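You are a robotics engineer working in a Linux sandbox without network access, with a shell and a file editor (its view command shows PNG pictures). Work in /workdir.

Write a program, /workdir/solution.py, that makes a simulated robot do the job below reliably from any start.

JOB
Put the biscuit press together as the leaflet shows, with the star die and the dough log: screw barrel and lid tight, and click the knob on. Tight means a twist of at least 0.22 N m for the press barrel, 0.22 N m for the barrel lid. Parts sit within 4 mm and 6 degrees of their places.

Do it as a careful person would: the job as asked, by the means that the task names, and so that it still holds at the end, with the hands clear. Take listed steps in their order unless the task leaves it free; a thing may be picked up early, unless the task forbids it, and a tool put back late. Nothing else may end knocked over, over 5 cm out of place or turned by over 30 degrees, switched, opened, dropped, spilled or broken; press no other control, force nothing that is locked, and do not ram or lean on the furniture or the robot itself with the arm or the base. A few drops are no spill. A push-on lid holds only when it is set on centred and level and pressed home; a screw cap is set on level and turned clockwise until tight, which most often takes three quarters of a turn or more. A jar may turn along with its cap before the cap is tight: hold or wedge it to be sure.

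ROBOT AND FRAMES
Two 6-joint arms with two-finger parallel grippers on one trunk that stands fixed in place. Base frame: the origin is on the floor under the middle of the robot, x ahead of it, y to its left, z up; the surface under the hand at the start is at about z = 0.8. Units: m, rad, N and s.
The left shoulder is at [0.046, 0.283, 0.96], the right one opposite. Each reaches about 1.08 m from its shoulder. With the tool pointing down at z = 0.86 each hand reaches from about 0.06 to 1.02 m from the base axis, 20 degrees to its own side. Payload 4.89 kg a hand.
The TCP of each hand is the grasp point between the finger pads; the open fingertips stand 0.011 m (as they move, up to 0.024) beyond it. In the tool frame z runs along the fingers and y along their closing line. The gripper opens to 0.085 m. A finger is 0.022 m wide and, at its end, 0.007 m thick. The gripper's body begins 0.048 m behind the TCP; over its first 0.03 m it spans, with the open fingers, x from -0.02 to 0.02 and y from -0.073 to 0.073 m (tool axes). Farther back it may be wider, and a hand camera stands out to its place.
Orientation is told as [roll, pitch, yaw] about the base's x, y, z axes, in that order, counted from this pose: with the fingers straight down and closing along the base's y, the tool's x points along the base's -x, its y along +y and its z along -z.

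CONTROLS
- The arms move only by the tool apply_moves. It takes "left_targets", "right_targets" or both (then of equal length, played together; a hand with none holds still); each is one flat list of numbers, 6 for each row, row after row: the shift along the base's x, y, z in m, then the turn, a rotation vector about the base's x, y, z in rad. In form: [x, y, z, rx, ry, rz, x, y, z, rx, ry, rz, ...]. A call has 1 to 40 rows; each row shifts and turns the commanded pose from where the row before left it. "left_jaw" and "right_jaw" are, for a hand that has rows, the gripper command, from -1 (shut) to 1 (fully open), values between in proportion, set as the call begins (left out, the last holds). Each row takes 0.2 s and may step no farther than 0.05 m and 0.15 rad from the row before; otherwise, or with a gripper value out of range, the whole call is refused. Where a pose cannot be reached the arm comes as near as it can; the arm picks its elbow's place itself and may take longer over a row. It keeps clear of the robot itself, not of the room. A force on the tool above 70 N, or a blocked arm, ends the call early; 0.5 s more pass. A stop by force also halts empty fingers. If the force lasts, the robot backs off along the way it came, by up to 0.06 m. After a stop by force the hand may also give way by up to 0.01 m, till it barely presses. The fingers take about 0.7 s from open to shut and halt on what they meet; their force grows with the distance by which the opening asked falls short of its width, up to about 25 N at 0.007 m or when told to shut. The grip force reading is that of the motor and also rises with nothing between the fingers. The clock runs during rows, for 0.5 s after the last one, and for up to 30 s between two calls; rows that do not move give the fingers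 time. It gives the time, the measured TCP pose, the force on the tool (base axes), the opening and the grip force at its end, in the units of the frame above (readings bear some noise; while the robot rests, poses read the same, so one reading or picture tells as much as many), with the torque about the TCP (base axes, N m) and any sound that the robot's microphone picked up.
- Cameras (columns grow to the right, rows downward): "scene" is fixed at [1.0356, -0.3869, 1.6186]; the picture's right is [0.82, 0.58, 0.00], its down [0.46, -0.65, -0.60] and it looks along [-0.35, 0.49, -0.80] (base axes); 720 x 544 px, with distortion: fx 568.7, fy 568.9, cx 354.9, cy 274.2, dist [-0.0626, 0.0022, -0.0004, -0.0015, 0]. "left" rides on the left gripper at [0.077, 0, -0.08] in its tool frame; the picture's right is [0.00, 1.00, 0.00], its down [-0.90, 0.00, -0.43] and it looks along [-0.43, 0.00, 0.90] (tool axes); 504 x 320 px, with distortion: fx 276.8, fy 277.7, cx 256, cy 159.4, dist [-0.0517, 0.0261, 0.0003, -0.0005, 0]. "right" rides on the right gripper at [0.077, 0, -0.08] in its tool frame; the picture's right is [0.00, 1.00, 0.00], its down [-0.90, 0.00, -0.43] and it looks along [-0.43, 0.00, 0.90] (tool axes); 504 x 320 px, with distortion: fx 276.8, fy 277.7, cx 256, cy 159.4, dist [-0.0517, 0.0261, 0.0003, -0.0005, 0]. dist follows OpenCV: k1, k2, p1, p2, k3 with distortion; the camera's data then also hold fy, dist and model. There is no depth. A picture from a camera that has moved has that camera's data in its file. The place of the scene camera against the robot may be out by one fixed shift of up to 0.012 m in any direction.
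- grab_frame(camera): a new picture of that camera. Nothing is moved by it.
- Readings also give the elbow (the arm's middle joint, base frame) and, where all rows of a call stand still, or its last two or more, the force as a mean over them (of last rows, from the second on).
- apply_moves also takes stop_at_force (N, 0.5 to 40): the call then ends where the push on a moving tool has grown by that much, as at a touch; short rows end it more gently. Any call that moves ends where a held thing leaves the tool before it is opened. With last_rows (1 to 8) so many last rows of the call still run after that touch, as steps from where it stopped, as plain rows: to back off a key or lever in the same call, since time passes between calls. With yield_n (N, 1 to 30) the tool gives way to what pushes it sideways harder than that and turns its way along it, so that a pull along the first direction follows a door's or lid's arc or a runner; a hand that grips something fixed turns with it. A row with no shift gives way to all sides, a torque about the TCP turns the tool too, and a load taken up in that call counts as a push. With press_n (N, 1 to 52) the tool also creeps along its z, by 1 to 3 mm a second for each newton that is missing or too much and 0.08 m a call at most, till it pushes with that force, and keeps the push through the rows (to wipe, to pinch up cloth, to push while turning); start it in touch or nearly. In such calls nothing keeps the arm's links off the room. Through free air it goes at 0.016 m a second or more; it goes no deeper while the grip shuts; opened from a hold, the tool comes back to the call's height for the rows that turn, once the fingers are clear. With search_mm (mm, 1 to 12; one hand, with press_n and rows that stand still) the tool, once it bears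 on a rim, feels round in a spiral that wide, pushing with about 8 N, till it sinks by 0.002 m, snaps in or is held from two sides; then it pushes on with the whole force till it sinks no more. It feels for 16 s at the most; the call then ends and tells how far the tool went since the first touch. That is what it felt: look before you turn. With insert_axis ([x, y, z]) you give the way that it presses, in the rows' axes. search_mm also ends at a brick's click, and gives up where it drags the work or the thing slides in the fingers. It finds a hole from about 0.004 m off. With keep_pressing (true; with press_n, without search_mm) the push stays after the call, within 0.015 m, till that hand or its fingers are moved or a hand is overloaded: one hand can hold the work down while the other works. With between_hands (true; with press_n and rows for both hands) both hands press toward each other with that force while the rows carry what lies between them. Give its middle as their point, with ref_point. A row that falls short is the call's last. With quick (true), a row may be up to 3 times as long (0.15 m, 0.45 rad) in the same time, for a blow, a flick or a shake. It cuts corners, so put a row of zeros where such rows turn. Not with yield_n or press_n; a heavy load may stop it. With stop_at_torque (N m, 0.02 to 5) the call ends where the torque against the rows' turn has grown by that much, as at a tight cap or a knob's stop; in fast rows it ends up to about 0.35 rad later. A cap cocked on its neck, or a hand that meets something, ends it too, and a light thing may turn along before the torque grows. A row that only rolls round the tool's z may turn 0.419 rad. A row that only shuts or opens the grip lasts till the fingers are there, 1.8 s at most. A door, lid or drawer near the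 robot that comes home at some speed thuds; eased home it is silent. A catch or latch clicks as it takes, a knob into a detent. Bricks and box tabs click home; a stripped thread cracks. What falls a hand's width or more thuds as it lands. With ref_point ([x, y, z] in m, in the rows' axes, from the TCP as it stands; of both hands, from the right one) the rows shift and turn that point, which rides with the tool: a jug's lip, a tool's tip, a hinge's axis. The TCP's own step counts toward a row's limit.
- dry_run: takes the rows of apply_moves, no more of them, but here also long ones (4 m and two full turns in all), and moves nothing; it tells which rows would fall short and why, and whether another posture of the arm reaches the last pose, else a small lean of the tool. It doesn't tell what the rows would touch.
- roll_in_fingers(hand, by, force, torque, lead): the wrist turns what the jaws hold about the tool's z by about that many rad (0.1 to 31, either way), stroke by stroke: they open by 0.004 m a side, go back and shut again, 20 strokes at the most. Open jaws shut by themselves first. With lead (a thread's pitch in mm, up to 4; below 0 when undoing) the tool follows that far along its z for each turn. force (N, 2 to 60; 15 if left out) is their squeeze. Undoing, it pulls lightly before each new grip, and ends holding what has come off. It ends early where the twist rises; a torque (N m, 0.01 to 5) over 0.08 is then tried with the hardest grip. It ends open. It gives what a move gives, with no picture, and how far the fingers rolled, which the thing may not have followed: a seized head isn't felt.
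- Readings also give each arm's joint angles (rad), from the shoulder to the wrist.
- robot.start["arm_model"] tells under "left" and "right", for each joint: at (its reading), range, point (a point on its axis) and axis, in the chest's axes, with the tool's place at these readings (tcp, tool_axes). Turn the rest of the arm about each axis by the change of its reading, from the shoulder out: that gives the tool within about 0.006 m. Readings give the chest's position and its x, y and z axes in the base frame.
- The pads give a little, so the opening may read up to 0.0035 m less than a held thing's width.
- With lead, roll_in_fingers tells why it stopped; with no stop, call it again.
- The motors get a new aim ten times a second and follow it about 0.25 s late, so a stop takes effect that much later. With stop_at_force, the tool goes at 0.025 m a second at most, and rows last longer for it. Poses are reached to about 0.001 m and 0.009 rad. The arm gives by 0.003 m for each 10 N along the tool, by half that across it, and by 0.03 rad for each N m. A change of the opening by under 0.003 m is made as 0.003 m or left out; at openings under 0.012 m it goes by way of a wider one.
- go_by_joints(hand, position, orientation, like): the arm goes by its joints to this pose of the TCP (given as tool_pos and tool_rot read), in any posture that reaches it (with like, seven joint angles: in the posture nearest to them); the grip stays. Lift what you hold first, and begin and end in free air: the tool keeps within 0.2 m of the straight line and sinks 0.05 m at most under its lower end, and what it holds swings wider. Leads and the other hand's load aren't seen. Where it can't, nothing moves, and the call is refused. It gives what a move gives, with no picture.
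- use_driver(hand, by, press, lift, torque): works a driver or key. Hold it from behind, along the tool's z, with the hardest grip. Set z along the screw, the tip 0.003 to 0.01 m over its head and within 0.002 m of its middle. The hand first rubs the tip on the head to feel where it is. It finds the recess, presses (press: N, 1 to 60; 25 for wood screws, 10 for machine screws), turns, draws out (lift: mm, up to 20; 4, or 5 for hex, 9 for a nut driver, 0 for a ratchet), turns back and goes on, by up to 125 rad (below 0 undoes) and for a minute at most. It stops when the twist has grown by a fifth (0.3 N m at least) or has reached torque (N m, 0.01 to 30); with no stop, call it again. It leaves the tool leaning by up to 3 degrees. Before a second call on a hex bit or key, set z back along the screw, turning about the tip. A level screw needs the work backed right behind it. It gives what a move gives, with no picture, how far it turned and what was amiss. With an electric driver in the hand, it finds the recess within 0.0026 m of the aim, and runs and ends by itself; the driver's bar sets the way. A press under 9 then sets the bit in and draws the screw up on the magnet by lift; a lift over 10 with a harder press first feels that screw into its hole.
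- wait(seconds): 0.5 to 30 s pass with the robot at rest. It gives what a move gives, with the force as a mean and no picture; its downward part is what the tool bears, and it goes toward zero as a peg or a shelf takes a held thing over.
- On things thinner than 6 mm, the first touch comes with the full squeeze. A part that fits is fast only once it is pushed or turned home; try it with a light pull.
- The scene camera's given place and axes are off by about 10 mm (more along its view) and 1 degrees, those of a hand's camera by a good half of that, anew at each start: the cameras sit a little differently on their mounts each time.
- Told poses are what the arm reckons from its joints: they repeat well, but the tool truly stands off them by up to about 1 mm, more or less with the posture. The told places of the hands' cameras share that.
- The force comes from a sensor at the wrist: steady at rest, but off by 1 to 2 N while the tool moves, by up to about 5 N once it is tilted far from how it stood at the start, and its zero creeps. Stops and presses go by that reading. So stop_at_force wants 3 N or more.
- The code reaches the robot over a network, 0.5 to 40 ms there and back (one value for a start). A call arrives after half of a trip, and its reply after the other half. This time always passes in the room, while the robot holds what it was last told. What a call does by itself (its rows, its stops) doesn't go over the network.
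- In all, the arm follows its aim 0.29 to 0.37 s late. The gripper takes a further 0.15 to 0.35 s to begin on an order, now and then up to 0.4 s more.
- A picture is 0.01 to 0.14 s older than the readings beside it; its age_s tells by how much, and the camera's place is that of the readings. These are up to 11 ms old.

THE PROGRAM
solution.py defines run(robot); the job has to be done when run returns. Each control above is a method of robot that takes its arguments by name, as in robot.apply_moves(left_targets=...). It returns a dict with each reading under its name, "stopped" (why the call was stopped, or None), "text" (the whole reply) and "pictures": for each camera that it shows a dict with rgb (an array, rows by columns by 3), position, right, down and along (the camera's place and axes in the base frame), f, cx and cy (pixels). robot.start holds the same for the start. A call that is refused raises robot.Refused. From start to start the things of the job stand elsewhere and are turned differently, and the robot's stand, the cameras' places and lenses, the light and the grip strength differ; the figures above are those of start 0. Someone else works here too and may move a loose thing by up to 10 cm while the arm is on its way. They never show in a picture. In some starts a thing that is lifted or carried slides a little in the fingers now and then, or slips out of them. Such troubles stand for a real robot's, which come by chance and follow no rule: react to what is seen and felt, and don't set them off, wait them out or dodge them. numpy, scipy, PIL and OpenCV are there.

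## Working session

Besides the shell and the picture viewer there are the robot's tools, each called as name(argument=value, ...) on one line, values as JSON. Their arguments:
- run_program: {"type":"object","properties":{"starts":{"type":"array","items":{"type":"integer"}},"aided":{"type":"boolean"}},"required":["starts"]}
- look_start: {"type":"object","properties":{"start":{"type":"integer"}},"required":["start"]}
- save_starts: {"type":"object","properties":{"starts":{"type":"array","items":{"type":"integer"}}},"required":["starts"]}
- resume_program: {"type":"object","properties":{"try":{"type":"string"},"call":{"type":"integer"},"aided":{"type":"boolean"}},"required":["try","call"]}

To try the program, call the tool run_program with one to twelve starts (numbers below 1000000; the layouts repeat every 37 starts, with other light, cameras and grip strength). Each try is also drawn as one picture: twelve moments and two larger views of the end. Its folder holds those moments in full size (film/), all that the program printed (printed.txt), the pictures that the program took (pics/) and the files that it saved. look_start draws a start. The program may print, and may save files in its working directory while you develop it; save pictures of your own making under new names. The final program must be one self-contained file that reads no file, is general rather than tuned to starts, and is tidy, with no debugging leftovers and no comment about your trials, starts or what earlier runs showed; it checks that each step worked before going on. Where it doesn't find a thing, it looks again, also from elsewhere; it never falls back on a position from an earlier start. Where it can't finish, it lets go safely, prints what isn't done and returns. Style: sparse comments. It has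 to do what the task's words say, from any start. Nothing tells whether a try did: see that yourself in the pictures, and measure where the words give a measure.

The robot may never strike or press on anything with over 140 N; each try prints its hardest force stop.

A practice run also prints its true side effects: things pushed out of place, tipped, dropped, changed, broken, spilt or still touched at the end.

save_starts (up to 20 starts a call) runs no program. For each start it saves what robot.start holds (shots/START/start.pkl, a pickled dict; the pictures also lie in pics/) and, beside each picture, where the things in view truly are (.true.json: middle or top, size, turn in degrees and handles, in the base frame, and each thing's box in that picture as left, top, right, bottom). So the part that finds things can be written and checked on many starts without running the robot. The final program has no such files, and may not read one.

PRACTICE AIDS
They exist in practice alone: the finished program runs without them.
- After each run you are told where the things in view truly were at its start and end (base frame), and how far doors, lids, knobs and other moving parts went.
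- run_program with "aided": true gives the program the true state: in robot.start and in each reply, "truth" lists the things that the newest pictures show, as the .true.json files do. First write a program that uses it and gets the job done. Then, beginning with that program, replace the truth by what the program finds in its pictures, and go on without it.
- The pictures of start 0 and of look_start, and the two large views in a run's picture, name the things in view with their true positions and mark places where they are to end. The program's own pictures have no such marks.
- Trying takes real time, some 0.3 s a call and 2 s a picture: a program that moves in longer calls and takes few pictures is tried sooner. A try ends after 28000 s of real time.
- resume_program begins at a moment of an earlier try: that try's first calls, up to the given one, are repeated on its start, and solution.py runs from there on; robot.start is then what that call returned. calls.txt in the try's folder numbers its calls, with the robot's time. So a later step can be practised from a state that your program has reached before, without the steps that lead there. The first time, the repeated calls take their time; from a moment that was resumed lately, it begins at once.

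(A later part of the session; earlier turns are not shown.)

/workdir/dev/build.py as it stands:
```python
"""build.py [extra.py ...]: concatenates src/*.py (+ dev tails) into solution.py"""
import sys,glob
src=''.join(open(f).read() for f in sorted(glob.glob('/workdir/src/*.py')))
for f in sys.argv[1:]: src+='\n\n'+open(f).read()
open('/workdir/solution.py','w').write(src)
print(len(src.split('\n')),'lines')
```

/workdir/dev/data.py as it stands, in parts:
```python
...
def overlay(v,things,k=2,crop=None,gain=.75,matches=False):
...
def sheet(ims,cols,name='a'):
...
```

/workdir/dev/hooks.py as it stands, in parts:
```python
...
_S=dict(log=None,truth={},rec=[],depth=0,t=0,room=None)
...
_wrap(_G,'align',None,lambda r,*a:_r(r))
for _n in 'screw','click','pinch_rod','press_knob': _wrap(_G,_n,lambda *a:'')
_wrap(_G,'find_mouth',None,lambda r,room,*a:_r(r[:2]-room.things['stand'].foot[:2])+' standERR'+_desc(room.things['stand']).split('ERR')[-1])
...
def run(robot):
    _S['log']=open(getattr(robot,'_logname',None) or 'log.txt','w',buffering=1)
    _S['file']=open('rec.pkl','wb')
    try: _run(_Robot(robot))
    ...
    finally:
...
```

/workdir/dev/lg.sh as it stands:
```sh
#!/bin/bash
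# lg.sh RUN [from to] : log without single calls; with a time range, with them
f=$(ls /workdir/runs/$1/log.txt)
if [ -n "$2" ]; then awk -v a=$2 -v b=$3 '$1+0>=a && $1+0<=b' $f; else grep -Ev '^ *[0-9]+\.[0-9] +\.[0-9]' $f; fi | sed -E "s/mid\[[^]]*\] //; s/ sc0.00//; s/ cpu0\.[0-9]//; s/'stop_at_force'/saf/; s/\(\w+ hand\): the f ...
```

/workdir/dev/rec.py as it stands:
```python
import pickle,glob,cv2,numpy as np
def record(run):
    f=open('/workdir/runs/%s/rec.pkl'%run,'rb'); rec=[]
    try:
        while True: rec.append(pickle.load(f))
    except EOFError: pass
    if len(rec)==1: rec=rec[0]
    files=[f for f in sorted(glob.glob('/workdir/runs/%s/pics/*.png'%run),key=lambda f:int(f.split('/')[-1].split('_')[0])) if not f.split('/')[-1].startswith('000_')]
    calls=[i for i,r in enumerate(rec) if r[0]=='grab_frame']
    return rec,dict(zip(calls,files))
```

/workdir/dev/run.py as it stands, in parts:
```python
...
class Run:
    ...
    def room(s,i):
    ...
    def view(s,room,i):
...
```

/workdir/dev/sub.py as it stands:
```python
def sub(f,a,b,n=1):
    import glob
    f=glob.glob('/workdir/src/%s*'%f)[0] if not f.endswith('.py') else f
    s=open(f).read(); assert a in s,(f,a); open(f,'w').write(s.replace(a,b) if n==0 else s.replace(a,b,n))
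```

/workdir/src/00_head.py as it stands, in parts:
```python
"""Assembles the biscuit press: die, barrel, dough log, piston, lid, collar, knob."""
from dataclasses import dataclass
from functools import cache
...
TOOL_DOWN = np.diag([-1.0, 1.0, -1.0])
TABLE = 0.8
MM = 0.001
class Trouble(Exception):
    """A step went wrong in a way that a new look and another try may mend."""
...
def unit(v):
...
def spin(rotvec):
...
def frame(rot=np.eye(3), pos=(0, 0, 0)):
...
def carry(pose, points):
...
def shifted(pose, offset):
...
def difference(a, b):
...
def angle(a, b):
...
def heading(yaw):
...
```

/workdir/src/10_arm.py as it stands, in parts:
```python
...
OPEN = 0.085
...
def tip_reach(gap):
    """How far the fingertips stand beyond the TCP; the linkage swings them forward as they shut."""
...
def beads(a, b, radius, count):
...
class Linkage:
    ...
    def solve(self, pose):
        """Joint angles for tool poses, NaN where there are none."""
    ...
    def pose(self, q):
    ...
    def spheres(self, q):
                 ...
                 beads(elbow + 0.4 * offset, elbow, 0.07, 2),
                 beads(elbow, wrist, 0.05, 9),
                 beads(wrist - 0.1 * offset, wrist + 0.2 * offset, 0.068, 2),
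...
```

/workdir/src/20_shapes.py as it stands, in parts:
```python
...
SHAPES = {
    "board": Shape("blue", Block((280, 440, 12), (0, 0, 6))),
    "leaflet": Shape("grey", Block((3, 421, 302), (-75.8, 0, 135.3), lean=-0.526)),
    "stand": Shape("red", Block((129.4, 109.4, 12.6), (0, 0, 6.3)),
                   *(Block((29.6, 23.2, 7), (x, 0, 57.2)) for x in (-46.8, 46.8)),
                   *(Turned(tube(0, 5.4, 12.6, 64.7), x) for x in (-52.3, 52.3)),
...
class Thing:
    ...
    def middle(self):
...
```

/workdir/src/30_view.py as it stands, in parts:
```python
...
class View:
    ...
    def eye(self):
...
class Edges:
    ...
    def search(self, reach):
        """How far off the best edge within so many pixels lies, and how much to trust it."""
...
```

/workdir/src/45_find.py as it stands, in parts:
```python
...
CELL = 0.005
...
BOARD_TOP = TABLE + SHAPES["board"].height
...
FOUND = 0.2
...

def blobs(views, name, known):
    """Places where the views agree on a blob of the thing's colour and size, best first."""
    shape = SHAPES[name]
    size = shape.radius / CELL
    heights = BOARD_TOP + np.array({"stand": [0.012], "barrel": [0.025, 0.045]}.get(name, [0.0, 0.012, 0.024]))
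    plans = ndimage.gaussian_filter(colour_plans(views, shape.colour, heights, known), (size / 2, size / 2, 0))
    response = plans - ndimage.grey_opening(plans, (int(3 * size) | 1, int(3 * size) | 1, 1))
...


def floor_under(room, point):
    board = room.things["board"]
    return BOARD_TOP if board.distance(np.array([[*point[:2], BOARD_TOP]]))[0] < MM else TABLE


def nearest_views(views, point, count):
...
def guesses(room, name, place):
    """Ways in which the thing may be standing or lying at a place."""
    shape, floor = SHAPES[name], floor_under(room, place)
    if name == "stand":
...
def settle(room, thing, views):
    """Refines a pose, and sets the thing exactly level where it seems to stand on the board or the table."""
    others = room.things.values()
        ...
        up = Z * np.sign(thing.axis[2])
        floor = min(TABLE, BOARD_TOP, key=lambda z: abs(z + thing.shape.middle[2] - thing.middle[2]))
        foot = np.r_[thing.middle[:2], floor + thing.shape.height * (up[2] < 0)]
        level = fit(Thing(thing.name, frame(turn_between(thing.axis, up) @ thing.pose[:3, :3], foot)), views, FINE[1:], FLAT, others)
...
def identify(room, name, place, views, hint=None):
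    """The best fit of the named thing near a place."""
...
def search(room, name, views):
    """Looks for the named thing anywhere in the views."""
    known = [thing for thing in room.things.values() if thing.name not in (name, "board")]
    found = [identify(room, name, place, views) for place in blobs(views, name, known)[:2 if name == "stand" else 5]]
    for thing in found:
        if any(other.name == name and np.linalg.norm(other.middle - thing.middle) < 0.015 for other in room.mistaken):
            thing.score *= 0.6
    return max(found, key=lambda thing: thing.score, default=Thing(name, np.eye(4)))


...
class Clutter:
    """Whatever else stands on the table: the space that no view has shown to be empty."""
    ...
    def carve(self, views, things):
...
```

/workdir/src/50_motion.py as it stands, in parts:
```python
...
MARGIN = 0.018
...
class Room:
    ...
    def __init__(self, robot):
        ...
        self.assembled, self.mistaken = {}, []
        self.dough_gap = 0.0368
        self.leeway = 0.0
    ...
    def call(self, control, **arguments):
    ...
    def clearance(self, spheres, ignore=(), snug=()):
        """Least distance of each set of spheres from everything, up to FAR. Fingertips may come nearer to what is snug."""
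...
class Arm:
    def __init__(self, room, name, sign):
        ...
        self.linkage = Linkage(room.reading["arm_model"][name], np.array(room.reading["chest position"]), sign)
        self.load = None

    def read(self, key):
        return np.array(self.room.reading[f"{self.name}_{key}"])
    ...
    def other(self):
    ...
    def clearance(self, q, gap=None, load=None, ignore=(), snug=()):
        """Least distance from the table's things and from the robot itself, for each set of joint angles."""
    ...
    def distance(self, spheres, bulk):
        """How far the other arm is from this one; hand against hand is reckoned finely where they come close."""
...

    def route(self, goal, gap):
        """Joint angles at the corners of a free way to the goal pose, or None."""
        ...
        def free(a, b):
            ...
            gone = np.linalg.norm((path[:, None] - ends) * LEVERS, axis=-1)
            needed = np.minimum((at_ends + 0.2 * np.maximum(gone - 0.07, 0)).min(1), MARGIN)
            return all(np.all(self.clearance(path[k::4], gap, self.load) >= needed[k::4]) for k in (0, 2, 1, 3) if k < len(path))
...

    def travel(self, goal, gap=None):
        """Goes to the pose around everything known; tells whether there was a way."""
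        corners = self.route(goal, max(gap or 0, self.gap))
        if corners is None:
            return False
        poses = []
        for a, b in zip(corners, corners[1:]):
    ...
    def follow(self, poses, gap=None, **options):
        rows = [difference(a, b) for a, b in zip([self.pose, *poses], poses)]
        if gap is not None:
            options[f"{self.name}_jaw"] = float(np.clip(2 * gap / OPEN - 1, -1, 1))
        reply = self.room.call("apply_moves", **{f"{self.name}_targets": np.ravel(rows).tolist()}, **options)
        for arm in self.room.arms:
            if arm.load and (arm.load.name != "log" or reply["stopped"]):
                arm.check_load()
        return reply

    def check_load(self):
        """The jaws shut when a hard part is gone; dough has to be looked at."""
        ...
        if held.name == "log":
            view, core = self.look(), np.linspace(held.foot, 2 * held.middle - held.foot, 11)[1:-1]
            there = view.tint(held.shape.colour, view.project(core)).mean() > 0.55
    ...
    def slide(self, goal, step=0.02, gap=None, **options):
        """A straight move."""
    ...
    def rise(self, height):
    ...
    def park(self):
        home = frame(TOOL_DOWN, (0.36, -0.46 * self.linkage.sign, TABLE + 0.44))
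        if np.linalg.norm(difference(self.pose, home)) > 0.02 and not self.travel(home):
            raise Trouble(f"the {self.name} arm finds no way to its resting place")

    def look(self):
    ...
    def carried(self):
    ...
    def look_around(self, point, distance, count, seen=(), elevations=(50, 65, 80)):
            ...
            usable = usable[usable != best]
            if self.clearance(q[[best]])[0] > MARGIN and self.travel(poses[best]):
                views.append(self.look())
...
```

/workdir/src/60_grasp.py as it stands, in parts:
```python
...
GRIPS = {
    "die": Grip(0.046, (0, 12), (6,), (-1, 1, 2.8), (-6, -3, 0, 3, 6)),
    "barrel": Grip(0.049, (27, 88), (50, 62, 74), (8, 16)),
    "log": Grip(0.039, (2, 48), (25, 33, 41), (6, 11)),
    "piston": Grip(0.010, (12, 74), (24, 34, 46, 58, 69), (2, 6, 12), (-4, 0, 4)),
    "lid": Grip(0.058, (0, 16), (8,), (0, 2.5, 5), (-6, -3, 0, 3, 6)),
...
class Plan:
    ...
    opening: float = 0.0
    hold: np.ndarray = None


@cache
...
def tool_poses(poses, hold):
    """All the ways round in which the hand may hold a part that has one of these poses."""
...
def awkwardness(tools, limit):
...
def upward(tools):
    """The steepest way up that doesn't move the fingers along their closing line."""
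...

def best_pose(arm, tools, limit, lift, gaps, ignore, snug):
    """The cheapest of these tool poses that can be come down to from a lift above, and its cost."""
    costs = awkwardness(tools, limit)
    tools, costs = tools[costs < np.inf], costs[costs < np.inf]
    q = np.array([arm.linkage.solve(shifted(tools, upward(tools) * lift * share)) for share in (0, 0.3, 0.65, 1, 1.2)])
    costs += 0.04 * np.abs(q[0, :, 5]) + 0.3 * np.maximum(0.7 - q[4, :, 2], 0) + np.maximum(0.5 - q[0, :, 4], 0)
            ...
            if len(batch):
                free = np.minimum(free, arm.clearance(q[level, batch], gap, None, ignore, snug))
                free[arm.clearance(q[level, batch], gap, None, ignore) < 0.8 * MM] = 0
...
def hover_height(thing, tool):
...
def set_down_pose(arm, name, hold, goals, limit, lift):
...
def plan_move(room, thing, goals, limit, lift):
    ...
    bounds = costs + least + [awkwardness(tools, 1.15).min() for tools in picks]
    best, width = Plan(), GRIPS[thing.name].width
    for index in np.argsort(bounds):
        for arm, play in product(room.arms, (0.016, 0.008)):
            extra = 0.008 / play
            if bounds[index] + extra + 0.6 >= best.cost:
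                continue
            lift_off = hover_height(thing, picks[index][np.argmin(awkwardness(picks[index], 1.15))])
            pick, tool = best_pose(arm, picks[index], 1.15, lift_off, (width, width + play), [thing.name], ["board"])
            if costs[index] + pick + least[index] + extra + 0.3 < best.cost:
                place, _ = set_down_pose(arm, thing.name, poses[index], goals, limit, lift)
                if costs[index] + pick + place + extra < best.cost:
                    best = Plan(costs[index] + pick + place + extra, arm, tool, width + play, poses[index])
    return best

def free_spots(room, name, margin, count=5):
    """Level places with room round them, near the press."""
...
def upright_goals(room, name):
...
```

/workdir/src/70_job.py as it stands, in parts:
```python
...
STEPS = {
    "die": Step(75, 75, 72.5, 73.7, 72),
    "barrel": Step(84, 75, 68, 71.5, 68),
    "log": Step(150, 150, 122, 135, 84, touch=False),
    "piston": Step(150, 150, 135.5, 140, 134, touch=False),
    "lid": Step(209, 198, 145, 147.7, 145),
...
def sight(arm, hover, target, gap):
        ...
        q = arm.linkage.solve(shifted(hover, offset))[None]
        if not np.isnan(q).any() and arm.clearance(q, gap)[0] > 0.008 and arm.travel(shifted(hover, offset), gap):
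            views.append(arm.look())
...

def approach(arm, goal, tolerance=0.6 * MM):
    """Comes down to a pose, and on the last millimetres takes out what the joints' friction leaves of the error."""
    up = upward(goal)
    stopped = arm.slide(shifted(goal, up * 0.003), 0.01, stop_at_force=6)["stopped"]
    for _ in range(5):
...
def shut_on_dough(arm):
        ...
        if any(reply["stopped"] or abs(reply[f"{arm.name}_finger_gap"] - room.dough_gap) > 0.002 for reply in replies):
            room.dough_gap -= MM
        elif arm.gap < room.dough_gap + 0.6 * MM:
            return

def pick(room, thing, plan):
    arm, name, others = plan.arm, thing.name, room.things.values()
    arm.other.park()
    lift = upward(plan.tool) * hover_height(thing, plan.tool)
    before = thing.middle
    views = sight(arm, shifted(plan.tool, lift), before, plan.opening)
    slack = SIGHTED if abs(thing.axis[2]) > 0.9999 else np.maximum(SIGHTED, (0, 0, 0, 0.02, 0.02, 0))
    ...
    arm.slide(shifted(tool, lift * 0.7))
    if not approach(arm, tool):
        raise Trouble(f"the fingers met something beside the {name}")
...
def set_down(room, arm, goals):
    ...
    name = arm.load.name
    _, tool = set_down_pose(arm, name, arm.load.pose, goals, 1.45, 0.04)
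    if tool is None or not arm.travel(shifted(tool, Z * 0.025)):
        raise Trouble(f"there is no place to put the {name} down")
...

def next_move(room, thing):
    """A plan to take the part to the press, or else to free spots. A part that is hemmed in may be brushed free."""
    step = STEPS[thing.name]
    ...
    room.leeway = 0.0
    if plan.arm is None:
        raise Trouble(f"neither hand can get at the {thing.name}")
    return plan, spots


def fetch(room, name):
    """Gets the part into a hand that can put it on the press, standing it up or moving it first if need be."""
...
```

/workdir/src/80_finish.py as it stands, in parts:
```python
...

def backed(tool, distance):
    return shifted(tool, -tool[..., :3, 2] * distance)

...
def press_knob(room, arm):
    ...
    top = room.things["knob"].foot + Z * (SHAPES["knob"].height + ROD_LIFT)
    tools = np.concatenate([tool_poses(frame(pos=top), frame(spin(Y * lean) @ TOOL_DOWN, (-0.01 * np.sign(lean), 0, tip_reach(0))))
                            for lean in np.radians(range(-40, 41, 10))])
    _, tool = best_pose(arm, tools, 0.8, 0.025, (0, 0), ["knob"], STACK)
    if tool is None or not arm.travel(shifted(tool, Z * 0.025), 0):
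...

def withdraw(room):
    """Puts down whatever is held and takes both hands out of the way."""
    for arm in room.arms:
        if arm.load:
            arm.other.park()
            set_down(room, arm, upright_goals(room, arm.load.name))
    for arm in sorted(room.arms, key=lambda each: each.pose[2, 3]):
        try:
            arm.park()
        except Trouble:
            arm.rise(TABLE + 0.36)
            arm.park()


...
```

```bash
cd /workdir/dev; python3 - <<'E'
from sub import sub
sub('10','beads(elbow, wrist, 0.05, 9)','beads(elbow, wrist, 0.06, 9)')
# log
sub('50','self.dough_gap = 0.0368','self.dough_gap = 0.0362')
sub('70','''            room.dough_gap -= MM
        elif arm.gap < room.dough_gap + 0.6 * MM:''','''            room.dough_gap -= 1.2 * MM
        elif arm.gap < room.dough_gap + 0.5 * MM:''')
sub('50','''np.linspace(held.foot, 2 * held.middle - held.foot, 11)[1:-1]''','''held.foot + held.axis * held.shape.height * np.linspace(0.6, 0.95, 8)[:, None]''')
sub('50','''        rows = [difference(a, b) for a, b in zip([self.pose, *poses], poses)]
        if gap is not None:
            options[f"{self.name}_jaw"] = float(np.clip(2 * gap / OPEN - 1, -1, 1))
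        reply = self.room.call("apply_moves", **{f"{self.name}_targets": np.ravel(rows).tolist()}, **options)
        for arm in self.room.arms:
            if arm.load and (arm.load.name != "log" or reply["stopped"]):
                arm.check_load()
        return reply
''','''        """Moves through the poses. Where the load is felt to shift but is still there, it goes on."""
        if gap is not None:
            options[f"{self.name}_jaw"] = float(np.clip(2 * gap / OPEN - 1, -1, 1))
        for _ in range(3):
            rows = [difference(a, b) for a, b in zip([self.pose, *poses], poses)]
            reply = self.room.call("apply_moves", **{f"{self.name}_targets": np.ravel(rows).tolist()}, **options)
            shift_felt = "left the tool" in (reply["stopped"] or "")
            for arm in self.room.arms:
                if arm.load and (arm.load.name != "log" or shift_felt):
                    arm.check_load()
            if not (self.load and shift_felt):
                break
            poses = poses[np.argmin([np.linalg.norm(difference(self.pose, pose)) for pose in poses]):]
        return reply
''')
# parking
sub('50','''        self.load = None

    def read''','''        self.load, self.trail = None, []

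    def read''')
sub('50','def route(self, goal, gap):','def route(self, goal, gap, margin):')
sub('50','.min(1), MARGIN)','.min(1), margin)')
sub('50','''    def travel(self, goal, gap=None):
        """Goes to the pose around everything known; tells whether there was a way."""
        corners = self.route(goal, max(gap or 0, self.gap))
        if corners is None:
            return False
''','''    def travel(self, goal, gap=None, margins=(MARGIN, MARGIN / 3)):
        """Goes to the pose around everything known; tells whether there was a way."""
        corners = next(filter(None, (self.route(goal, max(gap or 0, self.gap), margin) for margin in margins)), None)
        if corners is None:
            return False
        self.trail.append(self.pose)
''')
sub('50','''        home = frame(TOOL_DOWN, (0.36, -0.46 * self.linkage.sign, TABLE + 0.44))
        if np.linalg.norm(difference(self.pose, home)) > 0.02 and not self.travel(home):
            raise Trouble(f"the {self.name} arm finds no way to its resting place")
''','''        """Goes to the resting place, if need be by the poses it came through."""
        home = frame(TOOL_DOWN, (0.36, -0.46 * self.linkage.sign, TABLE + 0.44))
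        trail = self.trail[-4:]
        while np.linalg.norm(difference(self.pose, home)) > 0.02 and not self.travel(home):
            if not trail:
                raise Trouble(f"the {self.name} arm finds no way to its resting place")
            self.travel(trail.pop())
        self.trail = []
''')
sub('50','and self.travel(poses[best]):','and self.travel(poses[best], margins=[MARGIN]):')
sub('70','and arm.travel(shifted(hover, offset), gap):','and arm.travel(shifted(hover, offset), gap, [MARGIN]):')
# finding
sub('45','''def blobs(views, name, known):
    """Places where the views agree on a blob of the thing's colour and size, best first."""
    shape = SHAPES[name]
    size = shape.radius / CELL
    heights = BOARD_TOP + np.array({"stand": [0.012], "barrel": [0.025, 0.045]}.get(name, [0.0, 0.012, 0.024]))
''','''def blobs(views, name, known, raised):
    """Places where the views agree on a blob of the thing's colour and size, best first."""
    shape = SHAPES[name]
    size = shape.radius / CELL
    heights = BOARD_TOP + raised + np.array({"stand": [0.012], "barrel": [0.025, 0.045]}.get(name, [0.0, 0.012, 0.024]))
''')
sub('45','''def floor_under(room, point):
    board = room.things["board"]
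    return BOARD_TOP if board.distance(np.array([[*point[:2], BOARD_TOP]]))[0] < MM else TABLE
''','''def floor_under(room, name, point):
    """The height of the first surface that the named thing would meet on its way down from the point."""
    heights = np.arange(TABLE, max(point[2], BOARD_TOP) + 0.004, 0.2 * MM)
    line = point * (1, 1, 0) + heights[:, None] * Z
    inside = np.any([thing.distance(line) < 0.1 * MM for thing in room.things.values() if thing.name != name], 0)
    return heights[inside].max(initial=TABLE)
''')
sub('45','shape, floor = SHAPES[name], floor_under(room, place)','shape, floor = SHAPES[name], floor_under(room, name, place)')
sub('45','''stand on the board or the table."""''','''stand on a level surface."""''')
sub('45','''        floor = min(TABLE, BOARD_TOP, key=lambda z: abs(z + thing.shape.middle[2] - thing.middle[2]))
''','''        floor = floor_under(room, thing.name, np.r_[thing.middle[:2], thing.middle[2] - thing.shape.middle[2] + 0.003])
''')
sub('45','''    """Looks for the named thing anywhere in the views."""
    known = [thing for thing in room.things.values() if thing.name not in (name, "board")]
    found = [identify(room, name, place, views) for place in blobs(views, name, known)[:2 if name == "stand" else 5]]
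    for thing in found:
        if any(other.name == name and np.linalg.norm(other.middle - thing.middle) < 0.015 for other in room.mistaken):
            thing.score *= 0.6
    return max(found, key=lambda thing: thing.score, default=Thing(name, np.eye(4)))
''','''    """Looks for the named thing anywhere in the views: between the known things first, then also on top of them."""
    known = [thing for thing in room.things.values() if thing.name not in (name, "board")]
    alike = [thing for thing in known if thing.name == "leaflet" or thing.shape.colour == SHAPES[name].colour]
    best = Thing(name, np.eye(4))
    for masked, raised in (known, 0), (alike, 0.012):
        for place in blobs(views, name, masked, raised)[:2 if name == "stand" else 5]:
            thing = identify(room, name, place, views)
            if any(other.name == name and np.linalg.norm(other.middle - thing.middle) < 0.015 for other in room.mistaken):
                thing.score *= 0.6
            best = max(best, thing, key=lambda each: each.score)
        if best.score > 1.3 * FOUND or name not in STEPS:
            break
    return best
''')
# picks from under the bracket
sub('60','''    hold: np.ndarray = None
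''','''    hold: np.ndarray = None
    lift: np.ndarray = None
''')
sub('60','''def best_pose(arm, tools, limit, lift, gaps, ignore, snug):
    """The cheapest of these tool poses that can be come down to from a lift above, and its cost."""''','''def backward(tools):
    return -tools[..., :3, 2]


def best_pose(arm, tools, limit, lift, gaps, ignore, snug, way=upward, load=None):
    """The cheapest of these tool poses that can be come to from a lift along the way, and its cost."""''')
sub('60','shifted(tools, upward(tools) * lift * share)','shifted(tools, way(tools) * lift * share)')
sub('60','''arm.clearance(q[level, batch], gap, None, ignore, snug))''','''arm.clearance(q[level, batch], gap, load if level else None, ignore, snug))''')
sub('60','''    best, width = Plan(), GRIPS[thing.name].width
''','''    best, width = Plan(), GRIPS[thing.name].width
    column = carry(thing.pose, thing.shape.corners) + Z * np.arange(0.02, 0.07, 0.004)[:, None, None]
    overhung = room.things["stand"].distance(column).min() < 0.001
''')
sub('60','''            lift_off = hover_height(thing, picks[index][np.argmin(awkwardness(picks[index], 1.15))])
            pick, tool = best_pose(arm, picks[index], 1.15, lift_off, (width, width + play), [thing.name], ["board"])
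''','''            way, load = (backward, Thing(thing.name, poses[index])) if overhung else (upward, None)
            away = hover_height(thing, picks[index][np.argmin(awkwardness(picks[index], 1.15))]) + 0.03 * overhung
            pick, tool = best_pose(arm, picks[index], 1.15, away, (width, width + play), [thing.name], ["board", "stand"], way, load)
''')
sub('60','arm, tool, width + play, poses[index])','arm, tool, width + play, poses[index], way(tool) * away)')
sub('70','''    lift = upward(plan.tool) * hover_height(thing, plan.tool)
    before = thing.middle
''','''    lift, before = plan.lift, thing.middle
''')
sub('70','''def approach(arm, goal, tolerance=0.6 * MM):
    """Comes down to a pose, and on the last millimetres takes out what the joints' friction leaves of the error."""
    up = upward(goal)
''','''def approach(arm, goal, tolerance=0.6 * MM, up=None):
    """Comes down to a pose, and on the last millimetres takes out what the joints' friction leaves of the error."""
    up = upward(goal) if up is None else up
''')
sub('70','if not approach(arm, tool):','if not approach(arm, tool, up=unit(lift)):')
sub('80','''def backed(tool, distance):
    return shifted(tool, -tool[..., :3, 2] * distance)''','''def backed(tool, distance):
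    return shifted(tool, backward(tool) * distance)''')
sub('80','''def withdraw(room):
    """Puts down whatever is held and takes both hands out of the way."""
    for arm in room.arms:
        if arm.load:
            arm.other.park()
            set_down(room, arm, upright_goals(room, arm.load.name))
    for arm in sorted(room.arms, key=lambda each: each.pose[2, 3]):
        try:
            arm.park()
        except Trouble:
            arm.rise(TABLE + 0.36)
            arm.park()
''','''def put_aside(room, arm):
    """Sets the held part on a free spot, or failing that on whatever is under it."""
    for goals in upright_goals, lying_goals:
        with suppress(Trouble):
            if arm.load:
                set_down(room, arm, goals(room, arm.load.name))
    if arm.load:
        sink(arm, arm.carried.middle[2] - TABLE, 0.01, 4)
        let_go(room, arm, 0.06)


def withdraw(room):
    """Puts down whatever is held and takes both hands out of the way."""
    for arm in sorted(room.arms, key=lambda each: (each.load is not None, each.pose[2, 3])):
        put_aside(room, arm)
        try:
            arm.park()
        except Trouble:
            arm.slide(backed(arm.pose, 0.03), stop_at_force=6)
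            arm.rise(TABLE + 0.36)
            arm.park()
''')
sub('00','from dataclasses','from contextlib import suppress\nfrom dataclasses')
sub('70','''    _, tool = set_down_pose(arm, name, arm.load.pose, goals, 1.45, 0.04)
''','''    tool = set_down_pose(arm, name, arm.load.pose, goals, 1.45, 0.04)[1] if len(goals) else None
''')
E
cat > t9.py <<'E'
from run import *
R=Run('026_start6'); pics=sorted(R.files); print([ (k,R.rec[k][1]['camera'][0]) for k in pics if 60<k<170])
E
python3 t9.py; ./lg.sh 026_start6 | cut -c1-150 | sed -n 14,50p
```

```text
[(64, 'r'), (69, 's'), (71, 'l'), (73, 'l'), (76, 'r'), (78, 'r'), (81, 'l'), (83, 'l'), (85, 'l'), (88, 'r'), (90, 'r'), (92, 'r'), (95, 'l'), (97, 'l'), (99, 'l'), (102, 'r'), (104, 'r'), (106, 'r'), (109, 'l'), (111, 'l'), (113, 'l'), (116, 'r'), (118, 'r'), (120, 'r'), (123, 'l'), (125, 'l'), (127, 'l'), (129, 'l'), (132, 'r'), (134, 'r'), (136, 'r'), (138, 'r'), (141, 'l'), (143, 'l'), (145, 'l'), (147, 's'), (149, 'l'), (151, 'l'), (154, 'r'), (156, 'r'), (159, 'l'), (161, 'l'), (163, 'l'), (166, 'r'), (168, 'r')]
 log tilt0.0 sc0.71 ERR[-0.3 -0.3 0.4] ttilt0 yaw90.0 cpu35.7
 169.1 > assemble die
 169.1 > locate die
 189.9 < locate die tilt0.0 sc0.64 ERR[-0.2 0.2 -0.4] ttilt0 cpu12.0
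 202.4 < plan_move cost3.44 right tilt0 open62 lean0 hold[0.0 0.0 26.3] cpu19.7
 202.4 > pick die
 241.4 = pick die tilt0.0 sc0.64 ERR[-0.3 0.1 -0.4] ttilt0 agree0.64 
 249.3 = pick die tilt0.0 sc0.64 ERR[-0.1 0.2 -0.4] ttilt0 agree0.46 
 254.1 < pick 
 254.1 > insert 
 256.4 ! insert the die has slipped out of the fingers
 256.4 ! assemble the die has slipped out of the fingers
 263.5 > survey 
 528.0 < survey 
 board tilt0.0 ERR[0.2 -0.1 0.0] ttilt0
 leaflet tilt0.0 sc0.74 ERR[19.6 1.1 1.6] ttilt0
 stand tilt0.0 sc0.36 ERR[-0.1 -0.2 -0.5] ttilt0
 flower die tilt0.0 sc0.74 ERR[-0.0 -0.5 -0.2] ttilt0
 collar tilt0.0 sc0.69 ERR[-0.0 -0.4 -0.2] ttilt0
 lid tilt0.0 sc0.58 ERR[0.5 -0.2 -0.6] ttilt0
 knob tilt0.0 sc0.67 ERR[0.8 -0.6 0.6] ttilt0
 ribbon die tilt0.0 sc0.71 ERR[0.2 -0.5 -0.4] ttilt0
 piston tilt27.5 sc0.54 ERR[0.2 0.1 -8.5] ttilt28
 barrel tilt97.0 sc0.43 ERR[-0.1 0.6 -5.0] ttilt97
 log tilt0.0 sc0.73 ERR[-0.2 -0.1 0.4] ttilt0 yaw89.9 cpu31.4
 528.0 > assemble die
 528.0 > stands_on_press die
 550.8 = stands_on_press die tilt4.3 ERR[-27.0 35.5 55.7] ttilt0 agree0.00 rel[0.8 -1.2 68.4]
 550.8 = stands_on_press die tilt4.5 ERR[-27.9 36.6 57.7] ttilt0 agree0.00 rel[-0.1 0.0 70.3]
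 550.8 = stands_on_press die tilt5.1 ERR[-29.0 36.1 64.4] ttilt0 agree0.03 rel[-1.3 -0.5 76.8]
 550.8 < stands_on_press False None | stand tilt0.0 sc0.36 ERR[0.2 -0.4 -0.5] ttilt0 yaw89.9 cpu1.4
 550.8 > locate die
 550.8 ! locate the die is not to be seen
 550.8 ! assemble the die is not to be seen
 558.6 > survey 
 827.1 < survey 
 board tilt0.0 ERR[0.2 -0.1 0.0] ttilt0
```

```bash
cd /workdir/dev; cat > t9.py <<'E'
from run import *
R=Run('026_start6'); room=R.room(146); pics=[k for k in sorted(R.files) if 68<k<=123]
views=[R.view(room,k) for k in pics]
for n in (9,15,len(views)):
    t0=time.time(); t=search(room,'die',views[:n]); print(n,t.score,t.middle,t.axis,room.truth['die']['centre'],time.time()-t0)
room.things['die']=t; room.clutter=Clutter(); room.clutter.carve(views,room.things.values()); room.unknown_below=TABLE
t0=time.time(); p,s=next_move(room,t)
print(p.cost,p.arm and (p.arm.name,p.opening,np.degrees(angle(p.tool[:3,2],-Z)),p.hold[:3,3],p.lift),s,time.time()-t0)
vs=nearest_views(views,t.middle,4); sheet([overlay(v,[t],3,(t.middle,60)) for v in vs],4)
E
python3 t9.py
```

```text
9 0.416547733803217 [0.78812741 0.03199714 0.8304007 ] [-3.25025740e-07  1.29132008e-07  1.00000000e+00] [0.788, 0.033, 0.832] 0.5367927551269531
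15 0.3745486786168259 [0.78804679 0.0328766  0.8372266 ] [0.07291707 0.24918378 0.96570728] [0.788, 0.033, 0.832] 0.5835514068603516
24 0.40733806073025 [0.7878209  0.03299699 0.83555238] [ 0.36743378 -0.10308186  0.9243195 ] [0.788, 0.033, 0.832] 0.7133617401123047Traceback (most recent call last):
  File "/workdir/dev/t9.py", line 7, in <module>
    t0=time.time(); p,s=next_move(room,t)
                        ~~~~~~~~~^^^^^^^^
  File "/workdir/src/70_job.py", line 272, in next_move
    raise Trouble(f"neither hand can get at the {thing.name}")
load.Trouble: neither hand can get at the die
```

View /workdir/view/a.jpg

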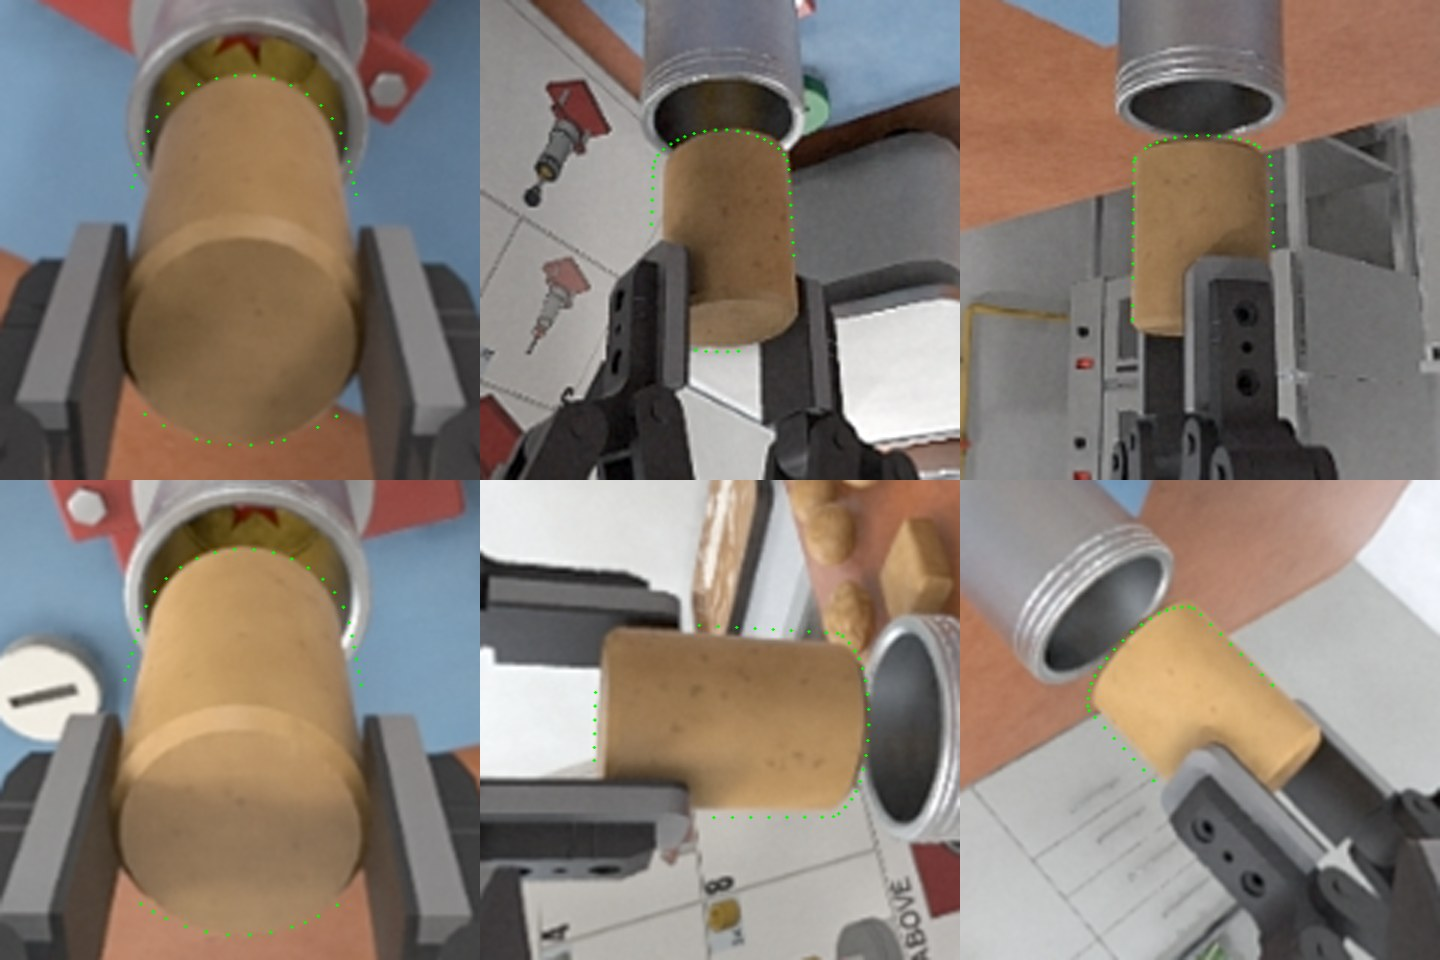

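```bash
cd /workdir/dev; cat > t9.py <<'E'
from run import *
R=Run('026_start6'); room=R.room(146); pics=[k for k in sorted(R.files) if 68<k<=145]
views=[R.view(room,k) for k in pics]
t0=search(room,'die',views[:9]); t=search(room,'die',views[:24]); t2=identify(room,'die',t.middle,views[24:],t.pose); print(t2.score,t2.middle,t2.axis)
vs=nearest_views(views[:24],t.middle,4)+nearest_views(views[24:],t.middle,4); sheet([overlay(v,[t0],2,(t.middle,70)) for v in vs],4)
room.things['die']=t=t0; room.clutter=Clutter(); room.clutter.carve(views,room.things.values()); room.unknown_below=TABLE
print(room.things['stand'].pose)
t0=time.time(); p,s=next_move(room,t)
print(p.cost,p.arm and (p.arm.name,p.opening,np.degrees(angle(p.tool[:3,2],-Z)),p.hold[:3,3],p.lift),s,time.time()-t0)
E
python3 t9.py
```

```text
0.5507017205168919 [0.78799279 0.03281045 0.8304006 ] [ 1.04567853e-07 -5.15749372e-08  1.00000000e+00]
[[ 1.31616846e-03 -9.99999101e-01 -2.56546296e-04  7.60212977e-01]
 [ 9.99999130e-01  1.31619118e-03 -8.84142063e-05  6.96360359e-02]
 [ 8.87517908e-05 -2.56429705e-04  9.99999963e-01  8.12034590e-01]
 [ 0.00000000e+00  0.00000000e+00  0.00000000e+00  1.00000000e+00]]Traceback (most recent call last):
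  File "/workdir/dev/t9.py", line 8, in <module>
    t0=time.time(); p,s=next_move(room,t)
                        ~~~~~~~~~^^^^^^^^
  File "/workdir/src/70_job.py", line 272, in next_move
    raise Trouble(f"neither hand can get at the {thing.name}")
load.Trouble: neither hand can get at the die
```

View /workdir/view/a.jpg

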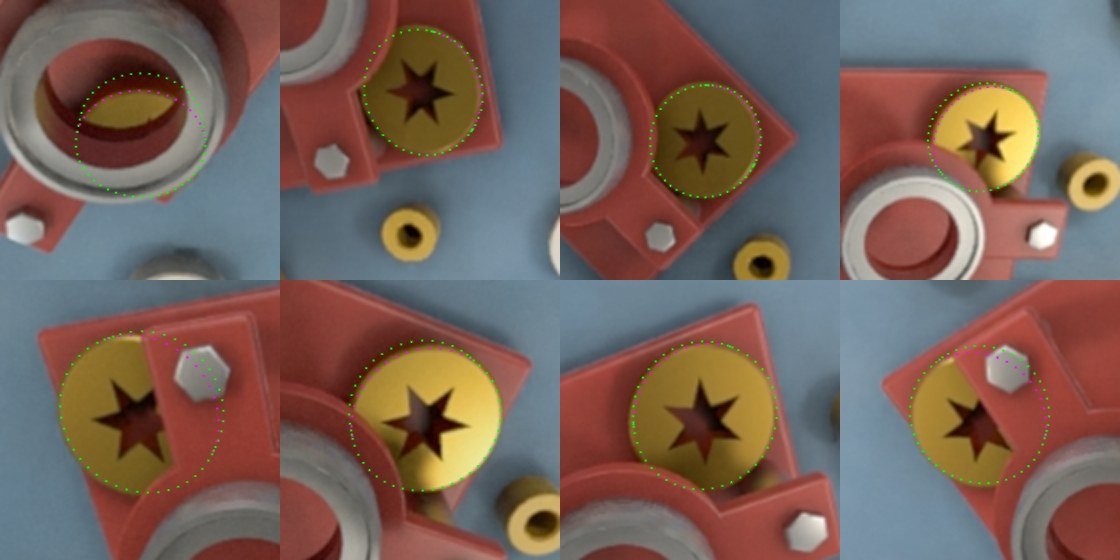

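```bash
cd /workdir/dev; cat x_jaw.py | head -12; python3 - <<'E'
from sub import sub
sub('60','''def free_spots(''','''def touching(point, leans):
    """Tool poses that set the shut fingertips on the point."""
    return np.concatenate([tool_poses(frame(pos=point), frame(spin(Y * lean) @ TOOL_DOWN, (-0.01 * np.sign(lean), 0, tip_reach(0))))
                           for lean in np.radians(leans)])


def open_ways(room, thing):
    """Level shifts that the part is free to make, those that end farthest from other things first."""
    def clearance(points):
        return np.min([room.clutter.distance(points) + 0.005]
                      + [other.distance(points) for other in room.things.values() if other.name not in (thing.name, "board")], 0)

    ways = heading(np.radians(np.arange(0, 360, 20))) * 0.03
    corners = carry(thing.pose, thing.shape.corners) + Z * 0.004
    free = np.min([clearance(corners + ways[:, None] * share).min(1) for share in (0.3, 0.6, 1)], 0)
    room_round = clearance(thing.middle + ways[:, None] + Z * np.array([[0.02], [0.035], [0.05]])).min(1)
    return [ways[i] for i in np.argsort(-room_round) if free[i] > 0]


def free_spots(''')
sub('80','''    tools = np.concatenate([tool_poses(frame(pos=top), frame(spin(Y * lean) @ TOOL_DOWN, (-0.01 * np.sign(lean), 0, tip_reach(0))))
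                            for lean in np.radians(range(-40, 41, 10))])
    _, tool = best_pose(arm, tools, 0.8,''','''    _, tool = best_pose(arm, touching(top, range(-40, 41, 10)), 0.8,''')
sub('70','''def next_move(room, thing):
    """A plan to take the part to the press, or else to free spots. A part that is hemmed in may be brushed free."""''','''def draw_out(room, thing):
    """Slides a part that can't be gripped into the open, with shut fingertips resting on it."""
    for way in open_ways(room, thing)[:8]:
        line = thing.middle + unit(way) * thing.shape.radius * 0.6 + Z * np.arange(-0.03, 0.05, 0.5 * MM)[:, None]
        on_top = line[thing.distance(line) < MM][-1:]
        for arm, point in product(room.arms, on_top):
            _, tool = best_pose(arm, touching(point, range(-60, 61, 10)), 1.15, 0.02, (0, 0), [thing.name], ["board", "stand"], backward)
            if tool is None:
                continue
            end = arm.linkage.solve(shifted(tool, way))[None]
            if not np.isnan(end).any() and arm.clearance(end, 0, ignore=[thing.name])[0] > MM and arm.travel(backed(tool, 0.02), 0):
                approach(arm, shifted(tool, Z * 0.002), up=backward(tool))
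                if sink(arm, 0.008):
                    arm.slide(shifted(arm.pose, way), 0.003, press_n=5, insert_axis=[0, 0, -1])
                    thing.pose = shifted(thing.pose, way)
                arm.slide(shifted(backed(arm.pose, 0.02), Z * 0.01))
                return
    raise Trouble(f"neither hand can get at the {thing.name}")


def next_move(room, thing):
    """A plan to take the part to the press, or else to free spots. A part that is hemmed in may be brushed free."""''')
sub('70','''    if plan.arm is None:
        raise Trouble(f"neither hand can get at the {thing.name}")
    return plan, spots''','''    return plan, spots''')
sub('70','''        try:
            pick(room, thing, plan)
''','''        if plan.arm is None:
            draw_out(room, thing)
            continue
        try:
            pick(room, thing, plan)
''')
sub('80','''def backed(tool, distance):
    return shifted(tool, backward(tool) * distance)


''','')
sub('60','''def best_pose(''','''def backed(tool, distance):
    return shifted(tool, backward(tool) * distance)


def best_pose(''')
sub('/workdir/dev/hooks.py',"for _n in 'screw',","for _n in 'draw_out','screw',")
sub('/workdir/dev/hooks.py',"""    _S['file']=open""","""    if 'arm_model' not in robot.start:
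        robot.start['arm_model']=_pickle.load(open('/workdir/shots/%s/start.pkl'%(int(_os.getcwd().split('start')[-1].split('_')[0])%37),'rb'))['arm_model']
    _S['file']=open""")
E
cd ..; python3 dev/build.py dev/hooks.py; grep -n '^ *6[6-9]\b' runs/026_start6/calls.txt | cut -c1-100
```

```text
def run(robot):
    import pickle,time
    robot.start=dict(robot.wait(seconds=.5),**{k:v for k,v in pickle.load(open('/workdir/shots/8/start.pkl','rb')).items() if k=='arm_model'})
    room=Room(robot); l,r=room.arms; f=open('jaw.txt','w'); home=r.pose
    def st(): return '%.1f/%.1f%s'%(r.gap*1000,r.read('gripper_force'),'L' if room.reading['stopped'] else '')
    def z():
        t=[x for x in room.reading.get('truth') or [] if 'log' in x['name']]
        return t and round((t[0]['centre'][2]-r.pose[2,3]+.033)*1000)
    for pre,g,n in (.0408,.0368,30),(.0408,.0362,40),(.0402,.0355,40):
        out=[]; odd=[]
        for i in range(n):
            r.set_jaws(.047); r.slide(home); r.set_jaws(pre); p=r.gap
1867 lines
66:66 254.1 s apply_moves
67:67 256.4 s apply_moves
68:68 263.5 s apply_moves
69:69 263.8 s grab_frame
```

resume_program(try="026_start6", call=67, aided=true)

```text
start 6: the program ran to its end; ended at 2411 s after 697 calls; force stops 0; side effects: none; picture: runs/027_start6/film.png
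truly, at the start (base frame, m): biscuit press stand middle [0.76, 0.07, 0.849], turned 90.0 degrees; star die middle [0.789, -0.121, 0.818], turned 33.0 degrees; chilled dough log middle [0.678, -0.039, 0.837], turned -64.0 degrees; press piston middle [0.783, 0.314, 0.842], turned -8.0 degrees; stop collar middle [0.766, -0.024, 0.82], turned -66.0 degrees; press barrel middle [0.677, 0.252, 0.842], turned 96.0 degrees; barrel lid middle [0.865, 0.126, 0.82], turned -21.0 degrees; press knob middle [0.967, -0.031, 0.814], turned 139.0 degrees; dough ball middle [0.678, 0.443, 0.817]; dough ball middle [0.747, 0.433, 0.82]; dough block middle [0.575, 0.359, 0.811]; dough ball middle [0.753, 0.355, 0.82]; dough ball middle [0.579, 0.503, 0.819]; dough ball middle [0.645, 0.535, 0.819]; dough ball middle [0.722, 0.515, 0.819]; press leaflet middle [0.525, 0.06, 0.933], turned 90.0 degrees
truly, at the end (base frame, m): biscuit press stand middle [0.761, 0.07, 0.849], turned 87.0 degrees; press piston middle [0.761, 0.07, 0.983], turned -112.0 degrees; stop collar middle [0.761, 0.071, 0.976], turned -165.0 degrees; press barrel middle [0.761, 0.07, 0.918], turned 62.0 degrees; barrel lid middle [0.761, 0.07, 0.959], turned -12.0 degrees; press knob middle [0.761, 0.07, 1.024], turned 142.0 degrees; scale power key middle [0.484, -0.441, 0.865], slid to -0.0 (shut 0.0, open 0.002); scale tare key middle [0.484, -0.39, 0.865], slid to -0.0 (shut 0.0, open 0.002); rough dough lump middle [0.48, 0.425, 0.814]; dough ball middle [0.497, 0.509, 0.819]
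truly, parts that move: scale tare key slides from 0 (shut) to 2 (open) mm: -0 at the start, -0 to -0 on the way, -0 at the end; scale power key slides from 0 (shut) to 2 (open) mm: -0 at the start, -0 to -0 on the way, -0 at the end
Looking again: the log has slipped out of the fingers
Looking again: the knob has slipped out of the fingers
Looking again: the knob has slipped out of the fingers
The press is put together.
```

```bash
cd /workdir; ls runs | tail -2; dev/sum.sh 027; dev/lg.sh $(ls runs | tail -1) | cut -c1-150 | sed -n 13,40p
```

```text
026_start9
027_start6
== 027_start6 t=2411.2 cpu 415 maxrss 373  picks=11 watches=10
1056.2 ! pick the log has slipped out of the fingers
1842.1 ! insert the knob has slipped out of the fingers
 barrel tilt96.6 sc0.43 ERR[-0.2 0.8 -5.5] ttilt97
 log tilt0.0 sc0.74 ERR[-0.2 -0.2 0.4] ttilt0 yaw89.9 cpu27.7
 422.5 > assemble die
 422.5 > locate die
 444.4 < locate die tilt0.0 sc0.42 ERR[0.8 -0.5 -1.8] ttilt0 cpu1.0
 451.7 < plan_move none cpu7.1
 451.7 < plan_move none cpu10.1
 451.7 < plan_move none cpu9.0
 451.7 < plan_move none cpu6.9
 451.7 < plan_move none cpu10.9
 451.7 < plan_move none cpu9.8
 451.7 < plan_move none cpu7.8
 451.7 < plan_move none cpu11.4
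 451.7 < plan_move none cpu9.9
 451.7 > draw_out 
 499.2 > locate die
 552.5 < locate die tilt11.7 sc0.35 ERR[-0.4 1.5 7.2] ttilt0 cpu2.3
 559.8 < plan_move none cpu7.5
 559.8 < plan_move none cpu11.3
 559.8 < plan_move none cpu9.5
 559.8 < plan_move none cpu6.8
 559.8 < plan_move none cpu10.3
 559.8 < plan_move none cpu9.3
 559.8 < plan_move none cpu7.0
 559.8 < plan_move none cpu10.5
 559.8 < plan_move none cpu9.5
 559.8 > draw_out 
 606.1 > locate die
```

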